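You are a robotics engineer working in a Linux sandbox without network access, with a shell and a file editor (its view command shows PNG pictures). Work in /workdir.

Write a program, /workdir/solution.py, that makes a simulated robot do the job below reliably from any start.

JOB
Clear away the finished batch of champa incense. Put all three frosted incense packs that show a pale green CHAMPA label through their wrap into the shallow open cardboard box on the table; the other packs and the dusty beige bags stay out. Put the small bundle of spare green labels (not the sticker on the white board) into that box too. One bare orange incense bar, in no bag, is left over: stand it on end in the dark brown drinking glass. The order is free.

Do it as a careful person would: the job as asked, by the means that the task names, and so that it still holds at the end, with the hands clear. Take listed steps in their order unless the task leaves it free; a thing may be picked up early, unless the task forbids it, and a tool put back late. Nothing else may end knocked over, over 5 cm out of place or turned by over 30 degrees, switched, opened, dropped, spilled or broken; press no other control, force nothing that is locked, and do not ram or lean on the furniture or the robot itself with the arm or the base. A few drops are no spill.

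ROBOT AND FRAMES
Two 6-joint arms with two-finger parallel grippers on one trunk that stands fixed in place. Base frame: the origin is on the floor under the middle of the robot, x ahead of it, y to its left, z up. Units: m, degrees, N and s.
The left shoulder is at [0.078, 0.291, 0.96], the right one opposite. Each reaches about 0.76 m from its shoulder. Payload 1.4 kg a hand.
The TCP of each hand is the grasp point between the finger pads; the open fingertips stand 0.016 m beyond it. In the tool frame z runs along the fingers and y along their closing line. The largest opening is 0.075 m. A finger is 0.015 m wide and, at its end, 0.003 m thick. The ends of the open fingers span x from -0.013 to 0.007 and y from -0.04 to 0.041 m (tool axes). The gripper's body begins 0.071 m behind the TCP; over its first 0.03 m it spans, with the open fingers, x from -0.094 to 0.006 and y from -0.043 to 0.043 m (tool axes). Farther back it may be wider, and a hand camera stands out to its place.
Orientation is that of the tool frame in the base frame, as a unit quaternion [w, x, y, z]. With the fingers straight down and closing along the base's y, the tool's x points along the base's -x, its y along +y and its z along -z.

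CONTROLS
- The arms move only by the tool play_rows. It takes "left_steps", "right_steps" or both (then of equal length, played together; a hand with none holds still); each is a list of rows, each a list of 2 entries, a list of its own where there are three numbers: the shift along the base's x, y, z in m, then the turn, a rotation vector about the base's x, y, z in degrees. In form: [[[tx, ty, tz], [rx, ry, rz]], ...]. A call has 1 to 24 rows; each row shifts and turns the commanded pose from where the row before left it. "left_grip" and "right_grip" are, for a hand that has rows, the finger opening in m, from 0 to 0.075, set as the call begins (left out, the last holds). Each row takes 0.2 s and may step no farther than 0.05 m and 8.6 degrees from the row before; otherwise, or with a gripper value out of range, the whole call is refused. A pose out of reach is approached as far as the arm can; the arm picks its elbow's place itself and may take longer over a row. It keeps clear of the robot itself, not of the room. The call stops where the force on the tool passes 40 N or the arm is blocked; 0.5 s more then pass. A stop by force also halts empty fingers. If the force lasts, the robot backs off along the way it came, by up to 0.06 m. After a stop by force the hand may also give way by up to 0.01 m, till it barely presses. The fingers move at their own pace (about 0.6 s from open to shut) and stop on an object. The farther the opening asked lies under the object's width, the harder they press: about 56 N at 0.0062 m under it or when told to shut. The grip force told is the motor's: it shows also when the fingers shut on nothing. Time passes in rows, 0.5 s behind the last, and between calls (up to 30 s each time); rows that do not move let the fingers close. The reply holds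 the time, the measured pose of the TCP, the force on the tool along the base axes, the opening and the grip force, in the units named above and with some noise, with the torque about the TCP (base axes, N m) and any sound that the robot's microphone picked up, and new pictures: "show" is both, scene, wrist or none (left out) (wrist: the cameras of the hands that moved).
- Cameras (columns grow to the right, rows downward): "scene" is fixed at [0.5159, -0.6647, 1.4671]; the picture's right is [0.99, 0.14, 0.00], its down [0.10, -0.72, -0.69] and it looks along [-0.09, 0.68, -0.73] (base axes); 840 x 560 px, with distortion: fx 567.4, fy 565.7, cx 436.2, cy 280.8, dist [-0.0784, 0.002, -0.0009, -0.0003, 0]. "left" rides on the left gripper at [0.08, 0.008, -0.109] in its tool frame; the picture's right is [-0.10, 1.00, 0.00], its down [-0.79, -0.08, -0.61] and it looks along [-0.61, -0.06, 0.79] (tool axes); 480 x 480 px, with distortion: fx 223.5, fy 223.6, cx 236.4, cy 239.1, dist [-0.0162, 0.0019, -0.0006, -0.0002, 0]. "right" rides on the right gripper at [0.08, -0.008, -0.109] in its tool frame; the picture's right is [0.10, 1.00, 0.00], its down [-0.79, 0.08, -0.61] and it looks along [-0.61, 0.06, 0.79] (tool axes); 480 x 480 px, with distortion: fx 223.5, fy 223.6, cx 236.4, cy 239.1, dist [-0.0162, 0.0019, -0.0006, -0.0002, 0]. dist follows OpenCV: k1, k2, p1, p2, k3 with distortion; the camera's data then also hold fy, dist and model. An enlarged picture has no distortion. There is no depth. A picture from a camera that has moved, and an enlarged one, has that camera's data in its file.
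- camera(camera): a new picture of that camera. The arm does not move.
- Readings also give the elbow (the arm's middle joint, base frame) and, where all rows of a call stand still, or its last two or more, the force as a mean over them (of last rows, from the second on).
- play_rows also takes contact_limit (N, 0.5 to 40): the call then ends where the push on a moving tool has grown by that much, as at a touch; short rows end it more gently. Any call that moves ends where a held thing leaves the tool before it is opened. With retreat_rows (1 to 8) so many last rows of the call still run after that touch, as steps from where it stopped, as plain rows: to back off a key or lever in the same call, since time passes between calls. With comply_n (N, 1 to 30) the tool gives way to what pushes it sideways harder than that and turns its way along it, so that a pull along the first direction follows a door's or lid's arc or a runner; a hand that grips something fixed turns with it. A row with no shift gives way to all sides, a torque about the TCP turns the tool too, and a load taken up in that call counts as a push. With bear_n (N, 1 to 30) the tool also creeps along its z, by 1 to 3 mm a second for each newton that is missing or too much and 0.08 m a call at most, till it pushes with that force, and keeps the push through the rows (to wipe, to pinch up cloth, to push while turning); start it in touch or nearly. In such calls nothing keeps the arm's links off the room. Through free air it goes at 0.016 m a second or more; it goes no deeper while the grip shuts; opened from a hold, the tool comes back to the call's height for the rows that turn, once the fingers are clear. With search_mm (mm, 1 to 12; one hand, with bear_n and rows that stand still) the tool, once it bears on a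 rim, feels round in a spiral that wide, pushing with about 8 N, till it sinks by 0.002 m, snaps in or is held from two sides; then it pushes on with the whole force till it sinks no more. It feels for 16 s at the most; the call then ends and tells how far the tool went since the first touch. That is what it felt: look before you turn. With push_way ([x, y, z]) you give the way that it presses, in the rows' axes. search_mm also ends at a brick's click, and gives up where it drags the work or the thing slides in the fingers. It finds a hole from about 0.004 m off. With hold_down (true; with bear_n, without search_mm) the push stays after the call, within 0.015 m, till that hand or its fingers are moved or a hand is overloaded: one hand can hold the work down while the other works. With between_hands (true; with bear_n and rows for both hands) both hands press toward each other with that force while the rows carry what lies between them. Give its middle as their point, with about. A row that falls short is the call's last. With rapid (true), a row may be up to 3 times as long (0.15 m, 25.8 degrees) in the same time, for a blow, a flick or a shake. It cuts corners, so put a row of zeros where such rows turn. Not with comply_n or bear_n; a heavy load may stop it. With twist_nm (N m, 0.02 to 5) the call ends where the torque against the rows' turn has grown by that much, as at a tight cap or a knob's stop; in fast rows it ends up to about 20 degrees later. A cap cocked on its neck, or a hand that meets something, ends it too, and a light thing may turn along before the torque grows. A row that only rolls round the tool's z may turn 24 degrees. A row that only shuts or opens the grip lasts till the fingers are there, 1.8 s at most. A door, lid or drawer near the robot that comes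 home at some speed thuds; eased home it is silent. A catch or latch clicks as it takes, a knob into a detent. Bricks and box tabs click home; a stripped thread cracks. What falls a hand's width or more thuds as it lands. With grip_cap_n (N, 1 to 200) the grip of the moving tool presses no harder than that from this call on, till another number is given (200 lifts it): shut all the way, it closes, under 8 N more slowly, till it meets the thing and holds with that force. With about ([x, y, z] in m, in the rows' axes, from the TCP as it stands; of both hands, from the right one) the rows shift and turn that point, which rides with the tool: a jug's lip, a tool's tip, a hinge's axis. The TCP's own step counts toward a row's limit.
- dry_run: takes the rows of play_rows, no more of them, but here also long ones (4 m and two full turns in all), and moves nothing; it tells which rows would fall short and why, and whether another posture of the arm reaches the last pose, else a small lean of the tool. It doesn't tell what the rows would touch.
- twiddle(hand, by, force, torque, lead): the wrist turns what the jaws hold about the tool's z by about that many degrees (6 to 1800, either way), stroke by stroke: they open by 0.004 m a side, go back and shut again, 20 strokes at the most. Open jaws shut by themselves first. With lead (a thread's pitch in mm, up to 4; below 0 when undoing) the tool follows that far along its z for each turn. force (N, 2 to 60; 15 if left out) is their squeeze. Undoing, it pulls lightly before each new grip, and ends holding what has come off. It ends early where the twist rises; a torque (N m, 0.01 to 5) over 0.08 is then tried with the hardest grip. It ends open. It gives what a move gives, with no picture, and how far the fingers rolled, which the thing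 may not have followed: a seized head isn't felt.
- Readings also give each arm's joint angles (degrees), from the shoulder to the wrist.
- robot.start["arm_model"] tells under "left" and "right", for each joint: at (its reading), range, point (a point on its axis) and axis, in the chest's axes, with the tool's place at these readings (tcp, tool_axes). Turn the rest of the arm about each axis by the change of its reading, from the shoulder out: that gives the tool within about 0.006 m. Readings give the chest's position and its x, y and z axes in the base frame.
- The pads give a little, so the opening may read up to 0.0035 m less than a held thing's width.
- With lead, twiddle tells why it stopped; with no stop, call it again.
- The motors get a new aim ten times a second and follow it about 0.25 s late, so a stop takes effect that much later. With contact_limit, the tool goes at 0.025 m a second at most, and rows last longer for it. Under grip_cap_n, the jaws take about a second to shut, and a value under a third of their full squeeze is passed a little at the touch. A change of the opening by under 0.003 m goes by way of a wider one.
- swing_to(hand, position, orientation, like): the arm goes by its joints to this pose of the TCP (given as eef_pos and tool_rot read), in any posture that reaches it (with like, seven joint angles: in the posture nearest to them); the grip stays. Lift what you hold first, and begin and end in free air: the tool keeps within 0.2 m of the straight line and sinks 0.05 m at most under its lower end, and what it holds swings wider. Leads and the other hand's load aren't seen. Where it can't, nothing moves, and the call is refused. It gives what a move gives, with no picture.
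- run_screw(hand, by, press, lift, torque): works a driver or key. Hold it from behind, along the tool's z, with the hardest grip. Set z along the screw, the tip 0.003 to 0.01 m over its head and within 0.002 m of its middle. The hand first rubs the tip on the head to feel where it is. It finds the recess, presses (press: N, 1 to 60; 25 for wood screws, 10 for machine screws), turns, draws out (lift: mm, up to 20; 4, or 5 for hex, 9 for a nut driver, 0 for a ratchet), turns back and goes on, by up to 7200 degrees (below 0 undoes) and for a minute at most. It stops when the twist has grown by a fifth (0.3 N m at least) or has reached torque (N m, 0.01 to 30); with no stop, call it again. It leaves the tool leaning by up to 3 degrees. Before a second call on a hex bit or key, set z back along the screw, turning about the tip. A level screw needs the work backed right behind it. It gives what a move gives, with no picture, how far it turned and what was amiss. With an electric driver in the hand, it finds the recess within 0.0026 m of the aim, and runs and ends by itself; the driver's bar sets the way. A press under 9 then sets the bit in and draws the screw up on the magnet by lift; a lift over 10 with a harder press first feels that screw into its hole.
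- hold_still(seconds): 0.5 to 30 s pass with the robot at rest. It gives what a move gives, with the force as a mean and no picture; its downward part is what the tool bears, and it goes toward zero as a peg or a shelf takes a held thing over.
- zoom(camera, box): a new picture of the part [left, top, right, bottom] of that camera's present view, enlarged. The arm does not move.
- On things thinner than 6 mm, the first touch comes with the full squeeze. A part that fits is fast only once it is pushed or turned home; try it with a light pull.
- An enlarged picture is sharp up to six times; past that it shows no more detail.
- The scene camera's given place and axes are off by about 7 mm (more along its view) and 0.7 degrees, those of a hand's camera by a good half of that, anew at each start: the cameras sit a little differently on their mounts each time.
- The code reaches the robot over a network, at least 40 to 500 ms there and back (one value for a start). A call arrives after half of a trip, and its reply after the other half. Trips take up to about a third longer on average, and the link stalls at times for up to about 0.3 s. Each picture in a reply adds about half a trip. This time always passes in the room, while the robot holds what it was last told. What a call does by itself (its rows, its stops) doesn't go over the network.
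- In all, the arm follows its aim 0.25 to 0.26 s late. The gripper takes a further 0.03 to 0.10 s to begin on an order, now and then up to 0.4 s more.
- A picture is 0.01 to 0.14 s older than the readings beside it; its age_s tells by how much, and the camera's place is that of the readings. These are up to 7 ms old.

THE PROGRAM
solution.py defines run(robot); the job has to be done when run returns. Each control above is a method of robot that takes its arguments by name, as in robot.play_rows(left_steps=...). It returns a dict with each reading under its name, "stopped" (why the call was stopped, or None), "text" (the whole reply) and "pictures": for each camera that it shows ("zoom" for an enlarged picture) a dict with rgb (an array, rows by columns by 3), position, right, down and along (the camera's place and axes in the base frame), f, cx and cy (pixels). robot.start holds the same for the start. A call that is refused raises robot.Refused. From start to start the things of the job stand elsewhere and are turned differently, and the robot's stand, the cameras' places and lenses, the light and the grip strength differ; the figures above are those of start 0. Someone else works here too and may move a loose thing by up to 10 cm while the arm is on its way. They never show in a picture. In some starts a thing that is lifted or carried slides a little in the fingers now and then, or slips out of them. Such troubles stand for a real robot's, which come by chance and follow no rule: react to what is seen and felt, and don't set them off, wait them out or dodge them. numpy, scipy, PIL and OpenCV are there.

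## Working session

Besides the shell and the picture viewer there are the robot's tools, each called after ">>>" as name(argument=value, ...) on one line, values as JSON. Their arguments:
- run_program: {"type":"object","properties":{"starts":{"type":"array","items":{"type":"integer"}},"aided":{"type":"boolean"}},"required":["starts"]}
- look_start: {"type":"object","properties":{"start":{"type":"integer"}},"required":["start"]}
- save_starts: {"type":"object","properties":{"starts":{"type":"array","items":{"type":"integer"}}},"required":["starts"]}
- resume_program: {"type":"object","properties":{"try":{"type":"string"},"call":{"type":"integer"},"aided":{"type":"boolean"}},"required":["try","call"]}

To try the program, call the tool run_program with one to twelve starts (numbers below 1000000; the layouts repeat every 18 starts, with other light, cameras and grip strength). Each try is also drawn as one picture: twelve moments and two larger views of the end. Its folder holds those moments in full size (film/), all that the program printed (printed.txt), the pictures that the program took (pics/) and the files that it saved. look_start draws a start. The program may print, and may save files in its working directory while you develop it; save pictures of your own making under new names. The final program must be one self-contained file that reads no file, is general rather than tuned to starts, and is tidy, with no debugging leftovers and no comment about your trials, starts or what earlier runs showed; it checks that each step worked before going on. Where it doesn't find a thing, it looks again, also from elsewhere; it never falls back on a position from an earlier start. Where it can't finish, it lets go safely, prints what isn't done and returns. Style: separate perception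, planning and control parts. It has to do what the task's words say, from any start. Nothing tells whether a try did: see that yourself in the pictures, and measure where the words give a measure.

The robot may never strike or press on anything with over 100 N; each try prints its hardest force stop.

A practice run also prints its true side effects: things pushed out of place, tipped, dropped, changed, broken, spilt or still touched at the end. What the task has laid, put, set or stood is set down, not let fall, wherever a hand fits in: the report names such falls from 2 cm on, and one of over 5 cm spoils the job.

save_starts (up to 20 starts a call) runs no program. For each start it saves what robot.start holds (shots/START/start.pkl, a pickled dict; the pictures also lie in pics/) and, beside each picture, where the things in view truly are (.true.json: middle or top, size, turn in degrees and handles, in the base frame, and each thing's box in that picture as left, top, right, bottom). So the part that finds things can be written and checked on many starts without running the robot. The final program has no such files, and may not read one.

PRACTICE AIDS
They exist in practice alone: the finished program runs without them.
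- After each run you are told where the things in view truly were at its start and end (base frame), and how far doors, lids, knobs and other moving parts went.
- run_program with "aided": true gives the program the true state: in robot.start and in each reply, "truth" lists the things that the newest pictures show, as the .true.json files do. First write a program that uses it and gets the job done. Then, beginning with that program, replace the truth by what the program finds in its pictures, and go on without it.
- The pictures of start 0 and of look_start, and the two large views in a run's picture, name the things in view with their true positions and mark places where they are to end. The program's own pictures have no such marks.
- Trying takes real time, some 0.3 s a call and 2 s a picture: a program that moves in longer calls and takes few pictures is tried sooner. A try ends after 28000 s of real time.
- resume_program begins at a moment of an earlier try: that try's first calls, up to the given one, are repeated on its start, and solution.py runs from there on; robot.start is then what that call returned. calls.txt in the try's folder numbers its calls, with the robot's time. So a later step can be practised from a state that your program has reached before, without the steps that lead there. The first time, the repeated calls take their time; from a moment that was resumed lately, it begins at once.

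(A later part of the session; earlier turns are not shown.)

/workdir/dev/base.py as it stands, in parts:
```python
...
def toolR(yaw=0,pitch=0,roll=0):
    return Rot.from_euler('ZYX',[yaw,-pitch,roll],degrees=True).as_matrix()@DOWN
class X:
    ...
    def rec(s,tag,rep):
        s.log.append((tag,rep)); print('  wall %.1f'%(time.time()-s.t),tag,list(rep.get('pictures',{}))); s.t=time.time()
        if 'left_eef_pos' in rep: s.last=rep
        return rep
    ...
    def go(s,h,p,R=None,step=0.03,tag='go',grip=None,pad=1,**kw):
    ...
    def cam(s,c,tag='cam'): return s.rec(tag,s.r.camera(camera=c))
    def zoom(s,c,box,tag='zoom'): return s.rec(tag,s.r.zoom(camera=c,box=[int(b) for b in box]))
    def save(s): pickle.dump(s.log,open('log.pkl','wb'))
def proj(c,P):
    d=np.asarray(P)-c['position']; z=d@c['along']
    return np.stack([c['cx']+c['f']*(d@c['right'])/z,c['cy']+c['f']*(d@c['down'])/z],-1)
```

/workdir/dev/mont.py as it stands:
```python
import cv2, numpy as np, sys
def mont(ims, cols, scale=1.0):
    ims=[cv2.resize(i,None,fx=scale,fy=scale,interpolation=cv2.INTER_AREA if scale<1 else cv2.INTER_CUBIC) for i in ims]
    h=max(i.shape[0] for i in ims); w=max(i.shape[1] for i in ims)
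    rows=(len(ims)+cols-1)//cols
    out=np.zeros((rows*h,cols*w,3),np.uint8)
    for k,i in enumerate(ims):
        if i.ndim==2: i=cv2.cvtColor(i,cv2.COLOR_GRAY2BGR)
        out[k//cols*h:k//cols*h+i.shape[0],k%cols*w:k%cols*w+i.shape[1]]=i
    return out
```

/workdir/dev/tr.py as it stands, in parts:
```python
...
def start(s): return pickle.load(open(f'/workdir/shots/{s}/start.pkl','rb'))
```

```bash
cd /workdir; ls runs; cat runs/*start8/printed.txt | cut -c1-220; tail -qn1 runs/*/printed.txt
```

```text
002_start14
003_start14
004_start0
004_start10
004_start6
004_start8
  wall 1.3 cam ['scene']
  wall 1.1 cam ['left']
  wall 2.1 hold []
  wall 1.4 zoom ['zoom']
  wall 23.4 go ['left']
go left t 5.3 cmd [0.4 0.2 1. ] err [-2.3  0.1  0.7] rot [0.2 0.3 0.1] F [-4.8, 0.1, -3.3] w 0.0748 0.0 q [16.4, 24.2, 0.0, 69.8, 81.4, 90.2, 1.4] None
  wall 14.8 go ['left']
go left t 6.8 cmd [0.48 0.2  0.98] err [-10.3  -0.7   8.1] rot [-0.2 -1.3  0.2] F [-7.1, 1.2, -2.1] w 0.0748 0.0 q [13.9, 42.8, 0.0, 43.0, 87.9, 90.0, -0.9] None
  wall 8.2 go ['left']
go left t 7.8 cmd [0.48 0.12 0.98] err [-11.3  66.    0.6] rot [-0.1 -0.4  0. ] F [-7.1, 2.6, -4.0] w 0.0748 0.0 q [15.6, 44.5, 0.0, 41.8, 88.3, 90.0, 0.6] None
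  wall 12.6 go ['left']
go left t 9.4 cmd [0.48 0.12 0.9 ] err [-11.2  65.   -3.2] rot [-0.  0.  0.] F [6.0, -0.7, 2.2] w 0.0748 0.0 q [15.6, 41.8, 0.0, 65.7, 67.4, 90.0, 0.6] None
  wall 18.0 go ['left']
go left t 11.3 cmd [0.47 0.17 0.82] err [-10.1  62.7   4.2] rot [-0.3 -1.2 -0.3] F [2.6, -1.4, 1.6] w 0.0748 0.1 q [9.3, 44.7, 0.0, 78.1, 55.9, 90.0, 2.0] None
  wall 24.5 go []
go left t 13.3 cmd [0.47 0.17 0.95] err [-12.4  63.1  -9.8] rot [ 0.   0.5 -0.3] F [-1.4, 1.2, -2.9] w 0.0748 0.0 q [9.3, 42.5, 0.0, 55.4, 82.6, 89.9, 2.1] None
  wall 29.2 go ['left']
go left t 15.4 cmd [0.64 0.16 0.9 ] err [-9.9 61.6  7.6] rot [-0.1 -1.4  0.1] F [-0.4, 0.3, -0.2] w 0.0748 0.1 q [7.1, 48.3, 0.0, 57.4, 38.2, 85.7, -6.5] None
  wall 48.0 go []
go left t 18.8 cmd [0.35 0.3  1.  ] err [-9.3 62.6 -1.6] rot [-0.1 -0.8  0.1] F [4.3, -0.1, 1.6] w 0.0748 0.0 q [-11.1, 12.3, 0.0, 86.6, 80.3, 89.7, -11.0] None
  wall 32.8 go ['right']
go right t 21.4 cmd [ 0.4 -0.2  1. ] err [0.3 0.4 3. ] rot [ 0.1 -0.4  0.1] F [-9.2, -2.6, -5.2] w 0.0749 0.0 q [16.4, 24.1, 0.0, 69.3, 81.2, 90.1, 1.3] None
  wall 14.8 go ['right']
go right t 22.8 cmd [ 0.48 -0.2   0.98] err [18.2  8.3  1.1] rot [ 1.8 -7.4  0. ] F [-14.1, -2.7, -9.5] w 0.0749 0.1 q [14.0, 43.0, 0.0, 44.2, 80.2, 90.0, -1.1] None
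  wall 9.6 go ['right']
go right t 23.8 cmd [ 0.48 -0.12  0.98] err [ 19.6 -57.4   2.3] rot [ 2.3 -8.1 -0.1] F [-7.2, -2.4, -3.8] w 0.0749 0.0 q [15.5, 43.6, 0.0, 42.9, 80.0, 90.0, 0.6] None
  wall 26.0 go ['right']
go right t 26.1 cmd [0.42 0.03 0.92] err [-12.3 -62.2   7.5] rot [ 0.8 -0.6  0.2] F [-2.3, -2.2, -0.2] w 0.0749 0.1 q [36.1, 44.5, 0.0, 54.1, 75.8, 91.5, 20.8] None
  wall 31.3 go ['right']
go right t 28.7 cmd [ 0.6  -0.08  1.  ] err [-10.5 -62.8  -7.8] rot [-0.2  0.2 -0.1] F [6.0, 1.9, 0.7] w 0.0749 0.1 q [15.9, 32.8, 0.0, 68.2, 34.4, 87.2, -2.9] None
  wall 27.4 go ['scene', 'right']
go right t 30.7 cmd [ 0.6  -0.08  1.08] err [ -9.3 -61.3  -6.2] rot [-0.4  0.6 -0.1] F [8.8, 3.0, 1.2] w 0.0749 0.1 q [15.4, 13.2, 0.0, 103.4, -16.0, 85.6, -1.1] None
wall 326.6559898853302
wall 317.1353032588959
wall 329.0462324619293
wall 345.1491961479187
wall 320.71157813072205
wall 326.6559898853302
```

```bash
cd /workdir; cat > dev/kin0.py <<'E'
from vis import *
def quat_R(q): return Rot.from_quat([q[1],q[2],q[3],q[0]]).as_matrix()
def fk(m,q,chest):
    R=np.eye(3); t=np.zeros(3)
    for a,p,d in zip(m['axis'],m['point'],np.array(q)-m['at']):
        if np.linalg.norm(a)<.5: continue
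        Ri=Rot.from_rotvec(np.array(a)/np.linalg.norm(a)*np.radians(d)).as_matrix(); p=np.array(p)
        t=t+R@(p-Ri@p); R=R@Ri
    return R@m['tcp']+t+chest, R@np.array(m['tool_axes']).T
if __name__=='__main__':
    L=pickle.load(open('../runs/004_start8/log.pkl','rb')); s=L[0][1]
    for tag,r in L:
        if 'left_eef_pos' in r:
          for h in('left','right'):
            p,R=fk(s['arm_model'][h],r[h+'_joint angles'],np.array(s['chest position']))
            print(h,((p-r[h+'_eef_pos'])*1000).round(1),Rot.from_matrix(R@quat_R(r[h+'_tool_rot']).T).as_rotvec(degrees=True).round(1),end=' ')
          print([k for k in r if 'short' in k or 'left_' not in k and 'right_' not in k][3:])
    print(L[6][1]['text'])
    for h in('left','right'):
      m=s['arm_model'][h]
      q=np.array([0,0,0,90,0,90,0.])
      R=np.eye(3); t=np.zeros(3)
      for a,p,d in zip(m['axis'],m['point'],q-m['at']):
        if np.linalg.norm(a)<.5: continue
        print(h,(R@p+t).round(4),(R@a).round(3))
        Ri=Rot.from_rotvec(np.array(a)/np.linalg.norm(a)*np.radians(d)).as_matrix(); p=np.array(p)
        t=t+R@(p-Ri@p); R=R@Ri
      print(fk(m,q,0))
E
cd dev; python3 kin0.py
```

```text
left [-0.1 -0.1 -0.1] [-0.1  0.  -0. ] right [-0.  -0.1 -0. ] [ 0.1  0.  -0. ] ['chest position', 'chest axes', 'pictures', 'arm_model']
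left [-0.2 -0.2 -0.1] [-0.1  0.  -0. ] right [-0.2  0.  -0. ] [ 0.1  0.  -0. ] ['chest position', 'chest axes', 'pictures']
left [ 0.2 -0.  -0.4] [-0.1  0.  -0.1] right [-0.2  0.  -0. ] [ 0.1  0.  -0. ] ["left joints allow a turn about the tool's z of", 'chest position', 'chest axes', 'pictures']
left [ 0.2 -0.  -0.5] [-0.   0.1  0. ] right [-0.2  0.  -0. ] [ 0.1  0.  -0. ] ['left hand out of reach, approached as far as the arm can', "left joints allow a turn about the tool's z of", 'chest position', 'chest axes', 'pictures']
left [ 0.1 -0.6 -0.2] [-0.1  0.1 -0. ] right [-0.2  0.  -0. ] [ 0.1  0.  -0. ] ['left hand out of reach, approached as far as the arm can', "left joints allow a turn about the tool's z of", 'chest position', 'chest axes', 'pictures']
left [0.7 0.2 0.1] [-0.  -0.1 -0. ] right [-0.2  0.  -0. ] [ 0.1  0.  -0. ] ["left joints allow a turn about the tool's z of", 'chest position', 'chest axes', 'pictures']
left [ 0.3  0.2 -0.3] [ 0.1 -0.   0. ] right [-0.2  0.  -0. ] [ 0.1  0.  -0. ] ["left joints allow a turn about the tool's z of", 'chest position', 'chest axes', 'pictures']
left [ 0.1 -0.2  0.1] [-0.   0.1  0.1] right [-0.2  0.  -0. ] [ 0.1  0.  -0. ] ["left joints allow a turn about the tool's z of", 'chest position', 'chest axes', 'pictures']
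left [ 0.  -0.2 -0.5] [0.1 0.1 0. ] right [-0.2  0.  -0. ] [ 0.1  0.  -0. ] ["left joints allow a turn about the tool's z of", 'chest position', 'chest axes', 'pictures']
left [ 0.4  0.2 -0.2] [-0. -0. -0.] right [-0.2  0.  -0. ] [ 0.1  0.  -0. ] ["left joints allow a turn about the tool's z of", 'chest position', 'chest axes', 'pictures']
left [ 0.1 -0.  -0.5] [-0.   0.1 -0. ] right [-0.1  0.3 -0.2] [0. 0. 0.] ["right joints allow a turn about the tool's z of", 'chest position', 'chest axes', 'pictures']
left [ 0.2 -0.  -0.5] [-0.   0.1 -0. ] right [ 0.  -0.1 -0.5] [-0.1 -0.   0. ] ['right hand out of reach, approached as far as the arm can', "right joints allow a turn about the tool's z of", 'chest position', 'chest axes', 'pictures']
left [ 0.2 -0.  -0.5] [-0.  -0.1 -0. ] right [ 0.  -0.3 -0.4] [ 0.1 -0.  -0. ] ['right hand out of reach, approached as far as the arm can', "right joints allow a turn about the tool's z of", 'chest position', 'chest axes', 'pictures']
left [ 0.3 -0.1 -0.5] [-0.  -0.1 -0. ] right [ 0.3 -0.2 -0.2] [-0. -0.  0.] ["right joints allow a turn about the tool's z of", 'chest position', 'chest axes', 'pictures']
left [ 0.4 -0.1 -0.5] [-0.  -0.1 -0. ] right [ 0.2 -0.3 -0.2] [0.  0.1 0. ] ["right joints allow a turn about the tool's z of", 'chest position', 'chest axes', 'pictures']
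left [ 0.5 -0.1 -0.5] [-0.  -0.1 -0. ] right [ 0.2 -0.3 -0.3] [-0.  -0.1  0. ] ["right joints allow a turn about the tool's z of", 'chest position', 'chest axes', 'pictures']
clock: 6.8
left_eef_pos: [0.4697, 0.1993, 0.9881]
left_tool_rot: [0.055, 0.129, 0.99, -0.006]
left_force: [-7.1, 1.2, -2.1]
left_wrist_torque: [0.02, -0.05, 0.07]
left_grip_width: 0.0748
left_grasp_force: 0.0
left_joint angles: [13.9, 42.8, 0.0, 43.0, 87.9, 90.0, -0.9]
left_elbow: [0.2527, 0.2516, 1.1531]
left hand out of reach, approached as far as the arm can: row 3 (row 3: joint 4 at its end (1 is at the shoulder); short by 0.01 m and 0.0 degrees)
right_eef_pos: [0.2614, -0.0859, 1.0119]
right_tool_rot: [0.006, 0.0, 1.0, 0.003]
right_force: [-0.5, 0.4, 0.8]
right_wrist_torque: [-0.01, 0.0, -0.01]
right_grip_width: 0.0749
right_grasp_force: 0.0
right_joint angles: [41.2, 11.4, 0.0, 84.6, 83.2, 90.1, 41.2]
right_elbow: [0.1126, -0.2495, 1.2187]
left joints allow a turn about the tool's z of: [120.0, -120.0]
chest position: [0.0001, -0.0, 0.9598]
chest axes: [[1.0, 0.0, 0.0], [0.0, 1.0, 0.0], [0.0, 0.0, 1.0]]
left [ 0.06    0.3    -0.0409] [ 0.  0. -1.]
left [0.08 0.3  0.  ] [0. 1. 0.]
left [0.08   0.2999 0.264 ] [ 0.  1. -0.]
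left [0.325 0.3   0.324] [ 0.  1. -0.]
left [0.399  0.3    0.3635] [ 0. -0.  1.]
left [0.4343 0.3    0.324 ] [-1.  0.  0.]
(array([0.56522799, 0.29998538, 0.28002857]), array([[-9.27570428e-05,  6.98164074e-05,  1.00003512e+00],
       [ 6.88642780e-05,  1.00000312e+00, -6.90103791e-05],
       [-1.00003200e+00,  8.88551739e-05, -9.30120764e-05]]))
right [ 0.06   -0.3    -0.0409] [0. 0. 1.]
right [ 0.08   -0.2999  0.    ] [0. 1. 0.]
right [ 0.08  -0.3    0.264] [ 0.  1. -0.]
right [ 0.3249 -0.3     0.324 ] [ 0.  1. -0.]
right [ 0.3989 -0.3001  0.3636] [-0. -0. -1.]
right [ 0.4342 -0.3     0.3241] [ 1. -0. -0.]
(array([ 0.56523096, -0.30012055,  0.28002193]), array([[-6.02049576e-05,  1.86265204e-04,  9.99999365e-01],
       [-3.49106072e-05,  1.00002741e+00, -1.89122609e-04],
       [-9.99972022e-01, -4.60940676e-05, -5.87199598e-05]]))
```

```bash
cd /workdir; cat >> dev/base.py <<'E'
def ik(h,p,R):
    sg=1 if h=='left' else -1
    x,z=R[:,0],R[:,2]
    W=np.array(p)-0.1662*z-0.044*x-[0.06,0.3*sg,0.96]
    a=np.arctan2(W[1],W[0]); e=np.array([np.cos(a),np.sin(a),0]); n=np.array([-e[1],e[0],0])
    u=z-(z@n)*n; u/=np.linalg.norm(u); P=W-0.074*u; r=P@e-0.02; d=np.hypot(r,P[2])
    l1,l2=0.264,np.hypot(0.245,0.06)
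    if d>l1+l2: return None
    up=np.arctan2(P[2],r)+np.arccos((l1*l1+d*d-l2*l2)/(2*l1*d))
    fo=np.arctan2(P[2]-l1*np.sin(up),r-l1*np.cos(up))-np.arctan2(0.06,0.245)
    pit=fo-np.arctan2(u[2],u@e); yaw=np.arcsin(z@n)
    dn=np.cross(u,n)*-1; roll=np.arctan2(np.cross(dn,x)@z,dn@x)
    return np.degrees([-a*sg,np.pi/2-up,up-fo,pit,np.pi/2+yaw*sg,-roll*sg]).round(1),round(d,3)
def thing(rep,name,k=0): return sorted([t for t in rep['truth'] if t['name']==name],key=lambda t:t['centre'][1])[k]
def axis(t):
    a=(t['yaw']+90+90)%180-90; return a,np.array([np.cos(np.radians(a)),np.sin(np.radians(a)),0])
def show(rep,name):
    print('   truth',[(t['centre'],t['yaw'],t['tilt'],t['foot_top_z']) for t in sorted(rep['truth'],key=lambda t:t.get('centre',[0,0])[1]) if t['name']==name][:4])
def zoomat(x,p,r=0.15):
    sc=x.r.start['pictures']['scene']; u=proj(sc,p); k=sc['f']/np.linalg.norm(sc['position']-p)*r
    return x.zoom('scene',[max(0,u[0]-k),max(0,u[1]-k*2/3),min(840,u[0]+k),min(560,u[1]+k*2/3)])
E
python3 - <<'E'
import sys; sys.path.insert(0,'dev')
from base import *; from tr import *
L=pickle.load(open('runs/004_start8/log.pkl','rb'))
for tag,r in L[5:]:
    if 'left_eef_pos' in r:
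        print([(ik(h,r[h+'_eef_pos'],quat_R(r[h+'_tool_rot'])),r[h+'_joint angles']) for h in('left','right')][int(r['clock']>20)])
print({s:start(s)['pictures']['scene']['position'][0] for s in range(18)})
print(ik('left',[0.45,0.15,0.9],toolR(0,0,-50)),ik('left',[0.45,0.15,0.9],toolR(0,0,50)),ik('left',[0.45,0.15,0.9],toolR(-90,50,0)),ik('left',[0.45,0.15,0.9],toolR(-90,-50,0)))
E
```

```text
((array([16.4, 24.2, 69.8, 81.4, 90.3,  1.5]), np.float64(0.456)), [16.4, 24.2, 0.0, 69.8, 81.4, 90.2, 1.4])
((array([13.9, 42.7, 43.1, 87.8, 90. , -0.9]), np.float64(0.499)), [13.9, 42.8, 0.0, 43.0, 87.9, 90.0, -0.9])
((array([15.6, 44.4, 42.1, 88.1, 90.1,  0.6]), np.float64(0.501)), [15.6, 44.5, 0.0, 41.8, 88.3, 90.0, 0.6])
((array([15.6, 41.8, 65.8, 67.4, 90. ,  0.7]), np.float64(0.464)), [15.6, 41.8, 0.0, 65.7, 67.4, 90.0, 0.6])
((array([ 9.3, 44.7, 78.1, 55.9, 89.9,  2. ]), np.float64(0.437)), [9.3, 44.7, 0.0, 78.1, 55.9, 90.0, 2.0])
((array([ 9.3, 42.4, 55.6, 82.4, 90. ,  2. ]), np.float64(0.482)), [9.3, 42.5, 0.0, 55.4, 82.6, 89.9, 2.1])
((array([ 7.1, 48.2, 57.5, 38.1, 85.6, -6.5]), np.float64(0.479)), [7.1, 48.3, 0.0, 57.4, 38.2, 85.7, -6.5])
((array([-11.1,  12.3,  86.7,  80.3,  89.7, -10.9]), np.float64(0.415)), [-11.1, 12.3, 0.0, 86.6, 80.3, 89.7, -11.0])
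((array([16.3, 24.1, 69.3, 81.1, 90.1,  1.3]), np.float64(0.457)), [16.4, 24.1, 0.0, 69.3, 81.2, 90.1, 1.3])
((array([14. , 43. , 44.1, 80.3, 89.9, -1.1]), np.float64(0.498)), [14.0, 43.0, 0.0, 44.2, 80.2, 90.0, -1.1])
((array([15.5, 43.8, 42.6, 80.2, 90.1,  0.6]), np.float64(0.5)), [15.5, 43.6, 0.0, 42.9, 80.0, 90.0, 0.6])
((array([36.1, 44.5, 54.2, 75.8, 91.5, 20.9]), np.float64(0.485)), [36.1, 44.5, 0.0, 54.1, 75.8, 91.5, 20.8])
((array([15.9, 32.7, 68.3, 34.3, 87.3, -2.9]), np.float64(0.459)), [15.9, 32.8, 0.0, 68.2, 34.4, 87.2, -2.9])
((array([ 15.4,  13.2, 103.3, -15.8,  85.6,  -1. ]), np.float64(0.367)), [15.4, 13.2, 0.0, 103.4, -16.0, 85.6, -1.1])
{0: np.float64(0.5159), 1: np.float64(0.709), 2: np.float64(0.8406), 3: np.float64(0.9235), 4: np.float64(0.7258), 5: np.float64(1.0821), 6: np.float64(0.9774), 7: np.float64(0.9757), 8: np.float64(0.9867), 9: np.float64(0.9142), 10: np.float64(0.9707), 11: np.float64(0.6817), 12: np.float64(0.9908), 13: np.float64(1.0322), 14: np.float64(0.3617), 15: np.float64(0.3826), 16: np.float64(0.6217), 17: np.float64(0.8988)}
(array([ 3. , 40.4, 82. , 54.1, 40.1,  4.6]), np.float64(0.427)) None (array([  7.4,  27.7,  94.5,  49. ,  40.6, -78.5]), np.float64(0.393)) None
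```

```bash
cd /workdir; cat dev/base.py > solution.py; cat >> solution.py <<'E'
Z=np.array([0,0,1.])
def tipgo(x,h,tip,R,**kw):
    p=np.array(tip)-0.016*R[:,2]; print('   ik',ik(h,p,R)); return x.go(h,p,R,**kw)
def expA(x):
    r=x.r; z=[[0,0,0],[0,0,0]]
    def T(tag,rep): x.rec(tag,rep); print(tag,rep['clock'],rep['left_eef_pos'],rep['left_tool_rot'])
    T('zero6',r.play_rows(left_steps=[z]*6))
    T('rapid2',r.play_rows(left_steps=[[[0.05,0,-0.05],[0,0,0]]]*2,rapid=True))
    T('hold2',r.hold_still(seconds=2))
    T('zero6',r.play_rows(left_steps=[z]*6))
    T('one',r.play_rows(left_steps=[[[0.0,0.03,0],[0,0,0]]]))
    T('tiny6',r.play_rows(left_steps=[[[0.0,0.002,0],[0,0,0]]]*6))
    T('both4',r.play_rows(left_steps=[[[0.0,0.02,0],[0,0,0]]]*4,right_steps=[[[0.0,-0.04,0],[0,0,0]]]*4))
    T('grip',r.play_rows(left_steps=[z],left_grip=0.04))
    T('grip',r.play_rows(left_steps=[z],left_grip=0.075))
    sc=r.start['pictures']['scene']
    def quat(R): q=Rot.from_matrix(R).as_quat(); return [q[3],q[0],q[1],q[2]]
    p=np.array([0.42,0.2,0.88]); v=p-sc['position']; v/=np.linalg.norm(v)
    for k in range(2):
        zz=-Z+v*v[2]; zz/=np.linalg.norm(zz)
        R=np.stack([np.cross(-v,zz),-v,zz],1) if k==0 else np.stack([-v,np.cross(zz,-v),zz],1)
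        print(ik('left',p,R))
        try: T('swing',r.swing_to(hand='left',position=p.tolist(),orientation=quat(R)))
        except Exception as e: print(e)
        zoomat(x,p-0.07*zz,0.16); x.cam('left')
        if k==1:
            T('grip',r.play_rows(left_steps=[z],left_grip=0.0)); zoomat(x,p-0.07*zz,0.16); zoomat(x,p,0.05)
        else: zoomat(x,p,0.05)
def expB(x):
    t=thing(x.r.start,'incense pack',1); a,u=axis(t); c=np.array(t['centre']); c[2]=0.75
    R=toolR(a,25); far=c+u*0.108
    tipgo(x,'left',far+Z*0.04,R,grip=0.008,show='wrist',step=0.045,pad=0)
    tipgo(x,'left',far+Z*0.002,R,show='wrist',pad=0); zoomat(x,c+u*0.05)
    rep=tipgo(x,'left',far-u*0.12+Z*0.002,R,show='both',step=0.025,pad=0); show(rep,'incense pack')
    R=toolR(a,0); g=c-u*0.135
    tipgo(x,'left',far-u*0.115+Z*0.04,toolR(a,25),pad=0)
    tipgo(x,'left',g+Z*0.04,R,grip=0.06,show='wrist',pad=0,step=0.045)
    tipgo(x,'left',g+Z*0.003,R,show='wrist',pad=0)
    tipgo(x,'left',g+Z*0.003,R,grip=0,show='wrist',pad=0)
    rep=tipgo(x,'left',g+Z*0.1,R,show='both',pad=0); show(rep,'incense pack'); zoomat(x,g+Z*0.1)
    rep=tipgo(x,'left',g+Z*0.1+[0,-0.1,0],toolR(a-20,0),show='both',pad=0,step=0.05); show(rep,'incense pack')
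def expD(x):
    t=thing(x.r.start,'incense pack',0); a,u=axis(t); c=np.array(t['centre']); c[2]=0.75; v=np.cross(Z,u)
    R=toolR(a,0); g=c+v*(0.018+0.002-0.0315)
    tipgo(x,'left',g+Z*0.05,R,grip=0.06,show='wrist',step=0.045,pad=0)
    tipgo(x,'left',g+Z*0.022,R,show='wrist',pad=0)
    rep=tipgo(x,'left',g-Z*0.002,R,show='both',pad=0,step=0.005); show(rep,'incense pack'); zoomat(x,g,0.08)
    rep=tipgo(x,'left',g-Z*0.002-v*0.02,R,show='both',pad=0,step=0.005); show(rep,'incense pack')
    rep=tipgo(x,'left',g-Z*0.012-v*0.02,R,show='both',pad=0,step=0.005); show(rep,'incense pack')
    rep=tipgo(x,'left',g-Z*0.012-v*0.02,R,grip=0,show='both',pad=0); show(rep,'incense pack')
    rep=tipgo(x,'left',g+Z*0.08,R,show='both',pad=0); show(rep,'incense pack')
def expC(x):
    t=thing(x.r.start,'incense bar'); a,u=axis(t); c=np.array(t['centre']); c[2]=0.75
    x.go('left',[0.3,0.3,1.0],step=0.05,pad=0)
    R=toolR(a,0); g=c+u*0.065
    tipgo(x,'right',g+Z*0.12,R,grip=0.04,show='wrist',step=0.045,pad=0)
    tipgo(x,'right',g+Z*0.03,R,show='wrist',step=0.045,pad=0)
    tipgo(x,'right',g+Z*0.002,R,show='wrist',pad=0)
    tipgo(x,'right',g+Z*0.002,R,grip=0,show='wrist',pad=0)
    rep=tipgo(x,'right',g+Z*0.15,R,show='both',pad=0,step=0.05); show(rep,'incense bar')
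    gl=np.array(thing(x.r.start,'dark brown glass tumbler')['centre']); gl[2]=0.754
    R=toolR(15,90); top=gl+Z*0.15
    rep=tipgo(x,'right',top+Z*0.15+R[:,2]*0.005,R,show='both',pad=0,step=0.05); show(rep,'incense bar'); zoomat(x,top+Z*0.03,0.2)
    rep=tipgo(x,'right',top+Z*0.005+R[:,2]*0.005,R,show='both',pad=0,step=0.03); show(rep,'incense bar'); zoomat(x,top-Z*0.03,0.2)
    rep=tipgo(x,'right',top+Z*0.005+R[:,2]*0.005,R,grip=0.04,show='both',pad=0); show(rep,'incense bar')
    rep=tipgo(x,'right',top+Z*0.08-R[:,2]*0.04,R,show='both',pad=0); show(rep,'incense bar'); show(rep,'dark brown glass tumbler'); zoomat(x,top-Z*0.03,0.2)
def expE(x):
    t=thing(x.r.start,'bundle of champa labels'); c=np.array(t['centre']); c[2]=0.75
    R=toolR(-24,42)
    tipgo(x,'left',c+Z*0.06,R,show='wrist',step=0.045,pad=0)
    tipgo(x,'left',c+Z*0.03,R,show='wrist',pad=0)
    rep=tipgo(x,'left',c+Z*0.004,R,show='both',pad=0,step=0.01); zoomat(x,c-[0.05,0,0])
    rep=tipgo(x,'left',c-Z*0.004,R,show='both',pad=0,step=0.004); show(rep,'incense pack')
    tipgo(x,'left',c-Z*0.004,R,grip=0,show='wrist',pad=0)
    rep=tipgo(x,'left',c+Z*0.1,R,show='both',pad=0); show(rep,'bundle of champa labels')
def run(robot):
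    x=X(robot); k=round(float(robot.start['pictures']['scene']['position'][0]),3)
    try: {0.362:expA,0.923:expB,0.924:expB,0.709:expD,0.899:expC,1.082:expE}[k](x)
    finally: x.save()
E
python3 - <<'E'
import sys; sys.path.insert(0,'dev')
from base import *
print(ik('right',[0.436,-0.01,0.77],toolR(-20,0)),ik('right',[0.436,-0.01,0.89],toolR(-20,0)),ik('right',[0.63,-0.128,1.05],toolR(15,90)),ik('right',[0.63,-0.128,0.9],toolR(15,90)),ik('left',[0.68,0.14,0.765],toolR(-24,42)),ik('left',[0.68,0.14,0.86],toolR(-24,42)))
E
```

```text
(array([33.4, 63.7, 55.5, 60.8, 90. , 53.4]), np.float64(0.482)) (array([33.4, 61.1, 32.9, 86. , 90. , 53.4]), np.float64(0.509)) (array([ 17.5,  23.9, 105. , -38.9,  92.5,   0. ]), np.float64(0.361)) (array([ 17.5,  44.8, 112.7, -67.5,  92.5,   0. ]), np.float64(0.336)) (array([13.1, 72. , 47.4, 19.1, 82.8, -8.1]), np.float64(0.494)) (array([13.1, 66.3, 36.9, 35.3, 82.8, -8.1]), np.float64(0.506))
```

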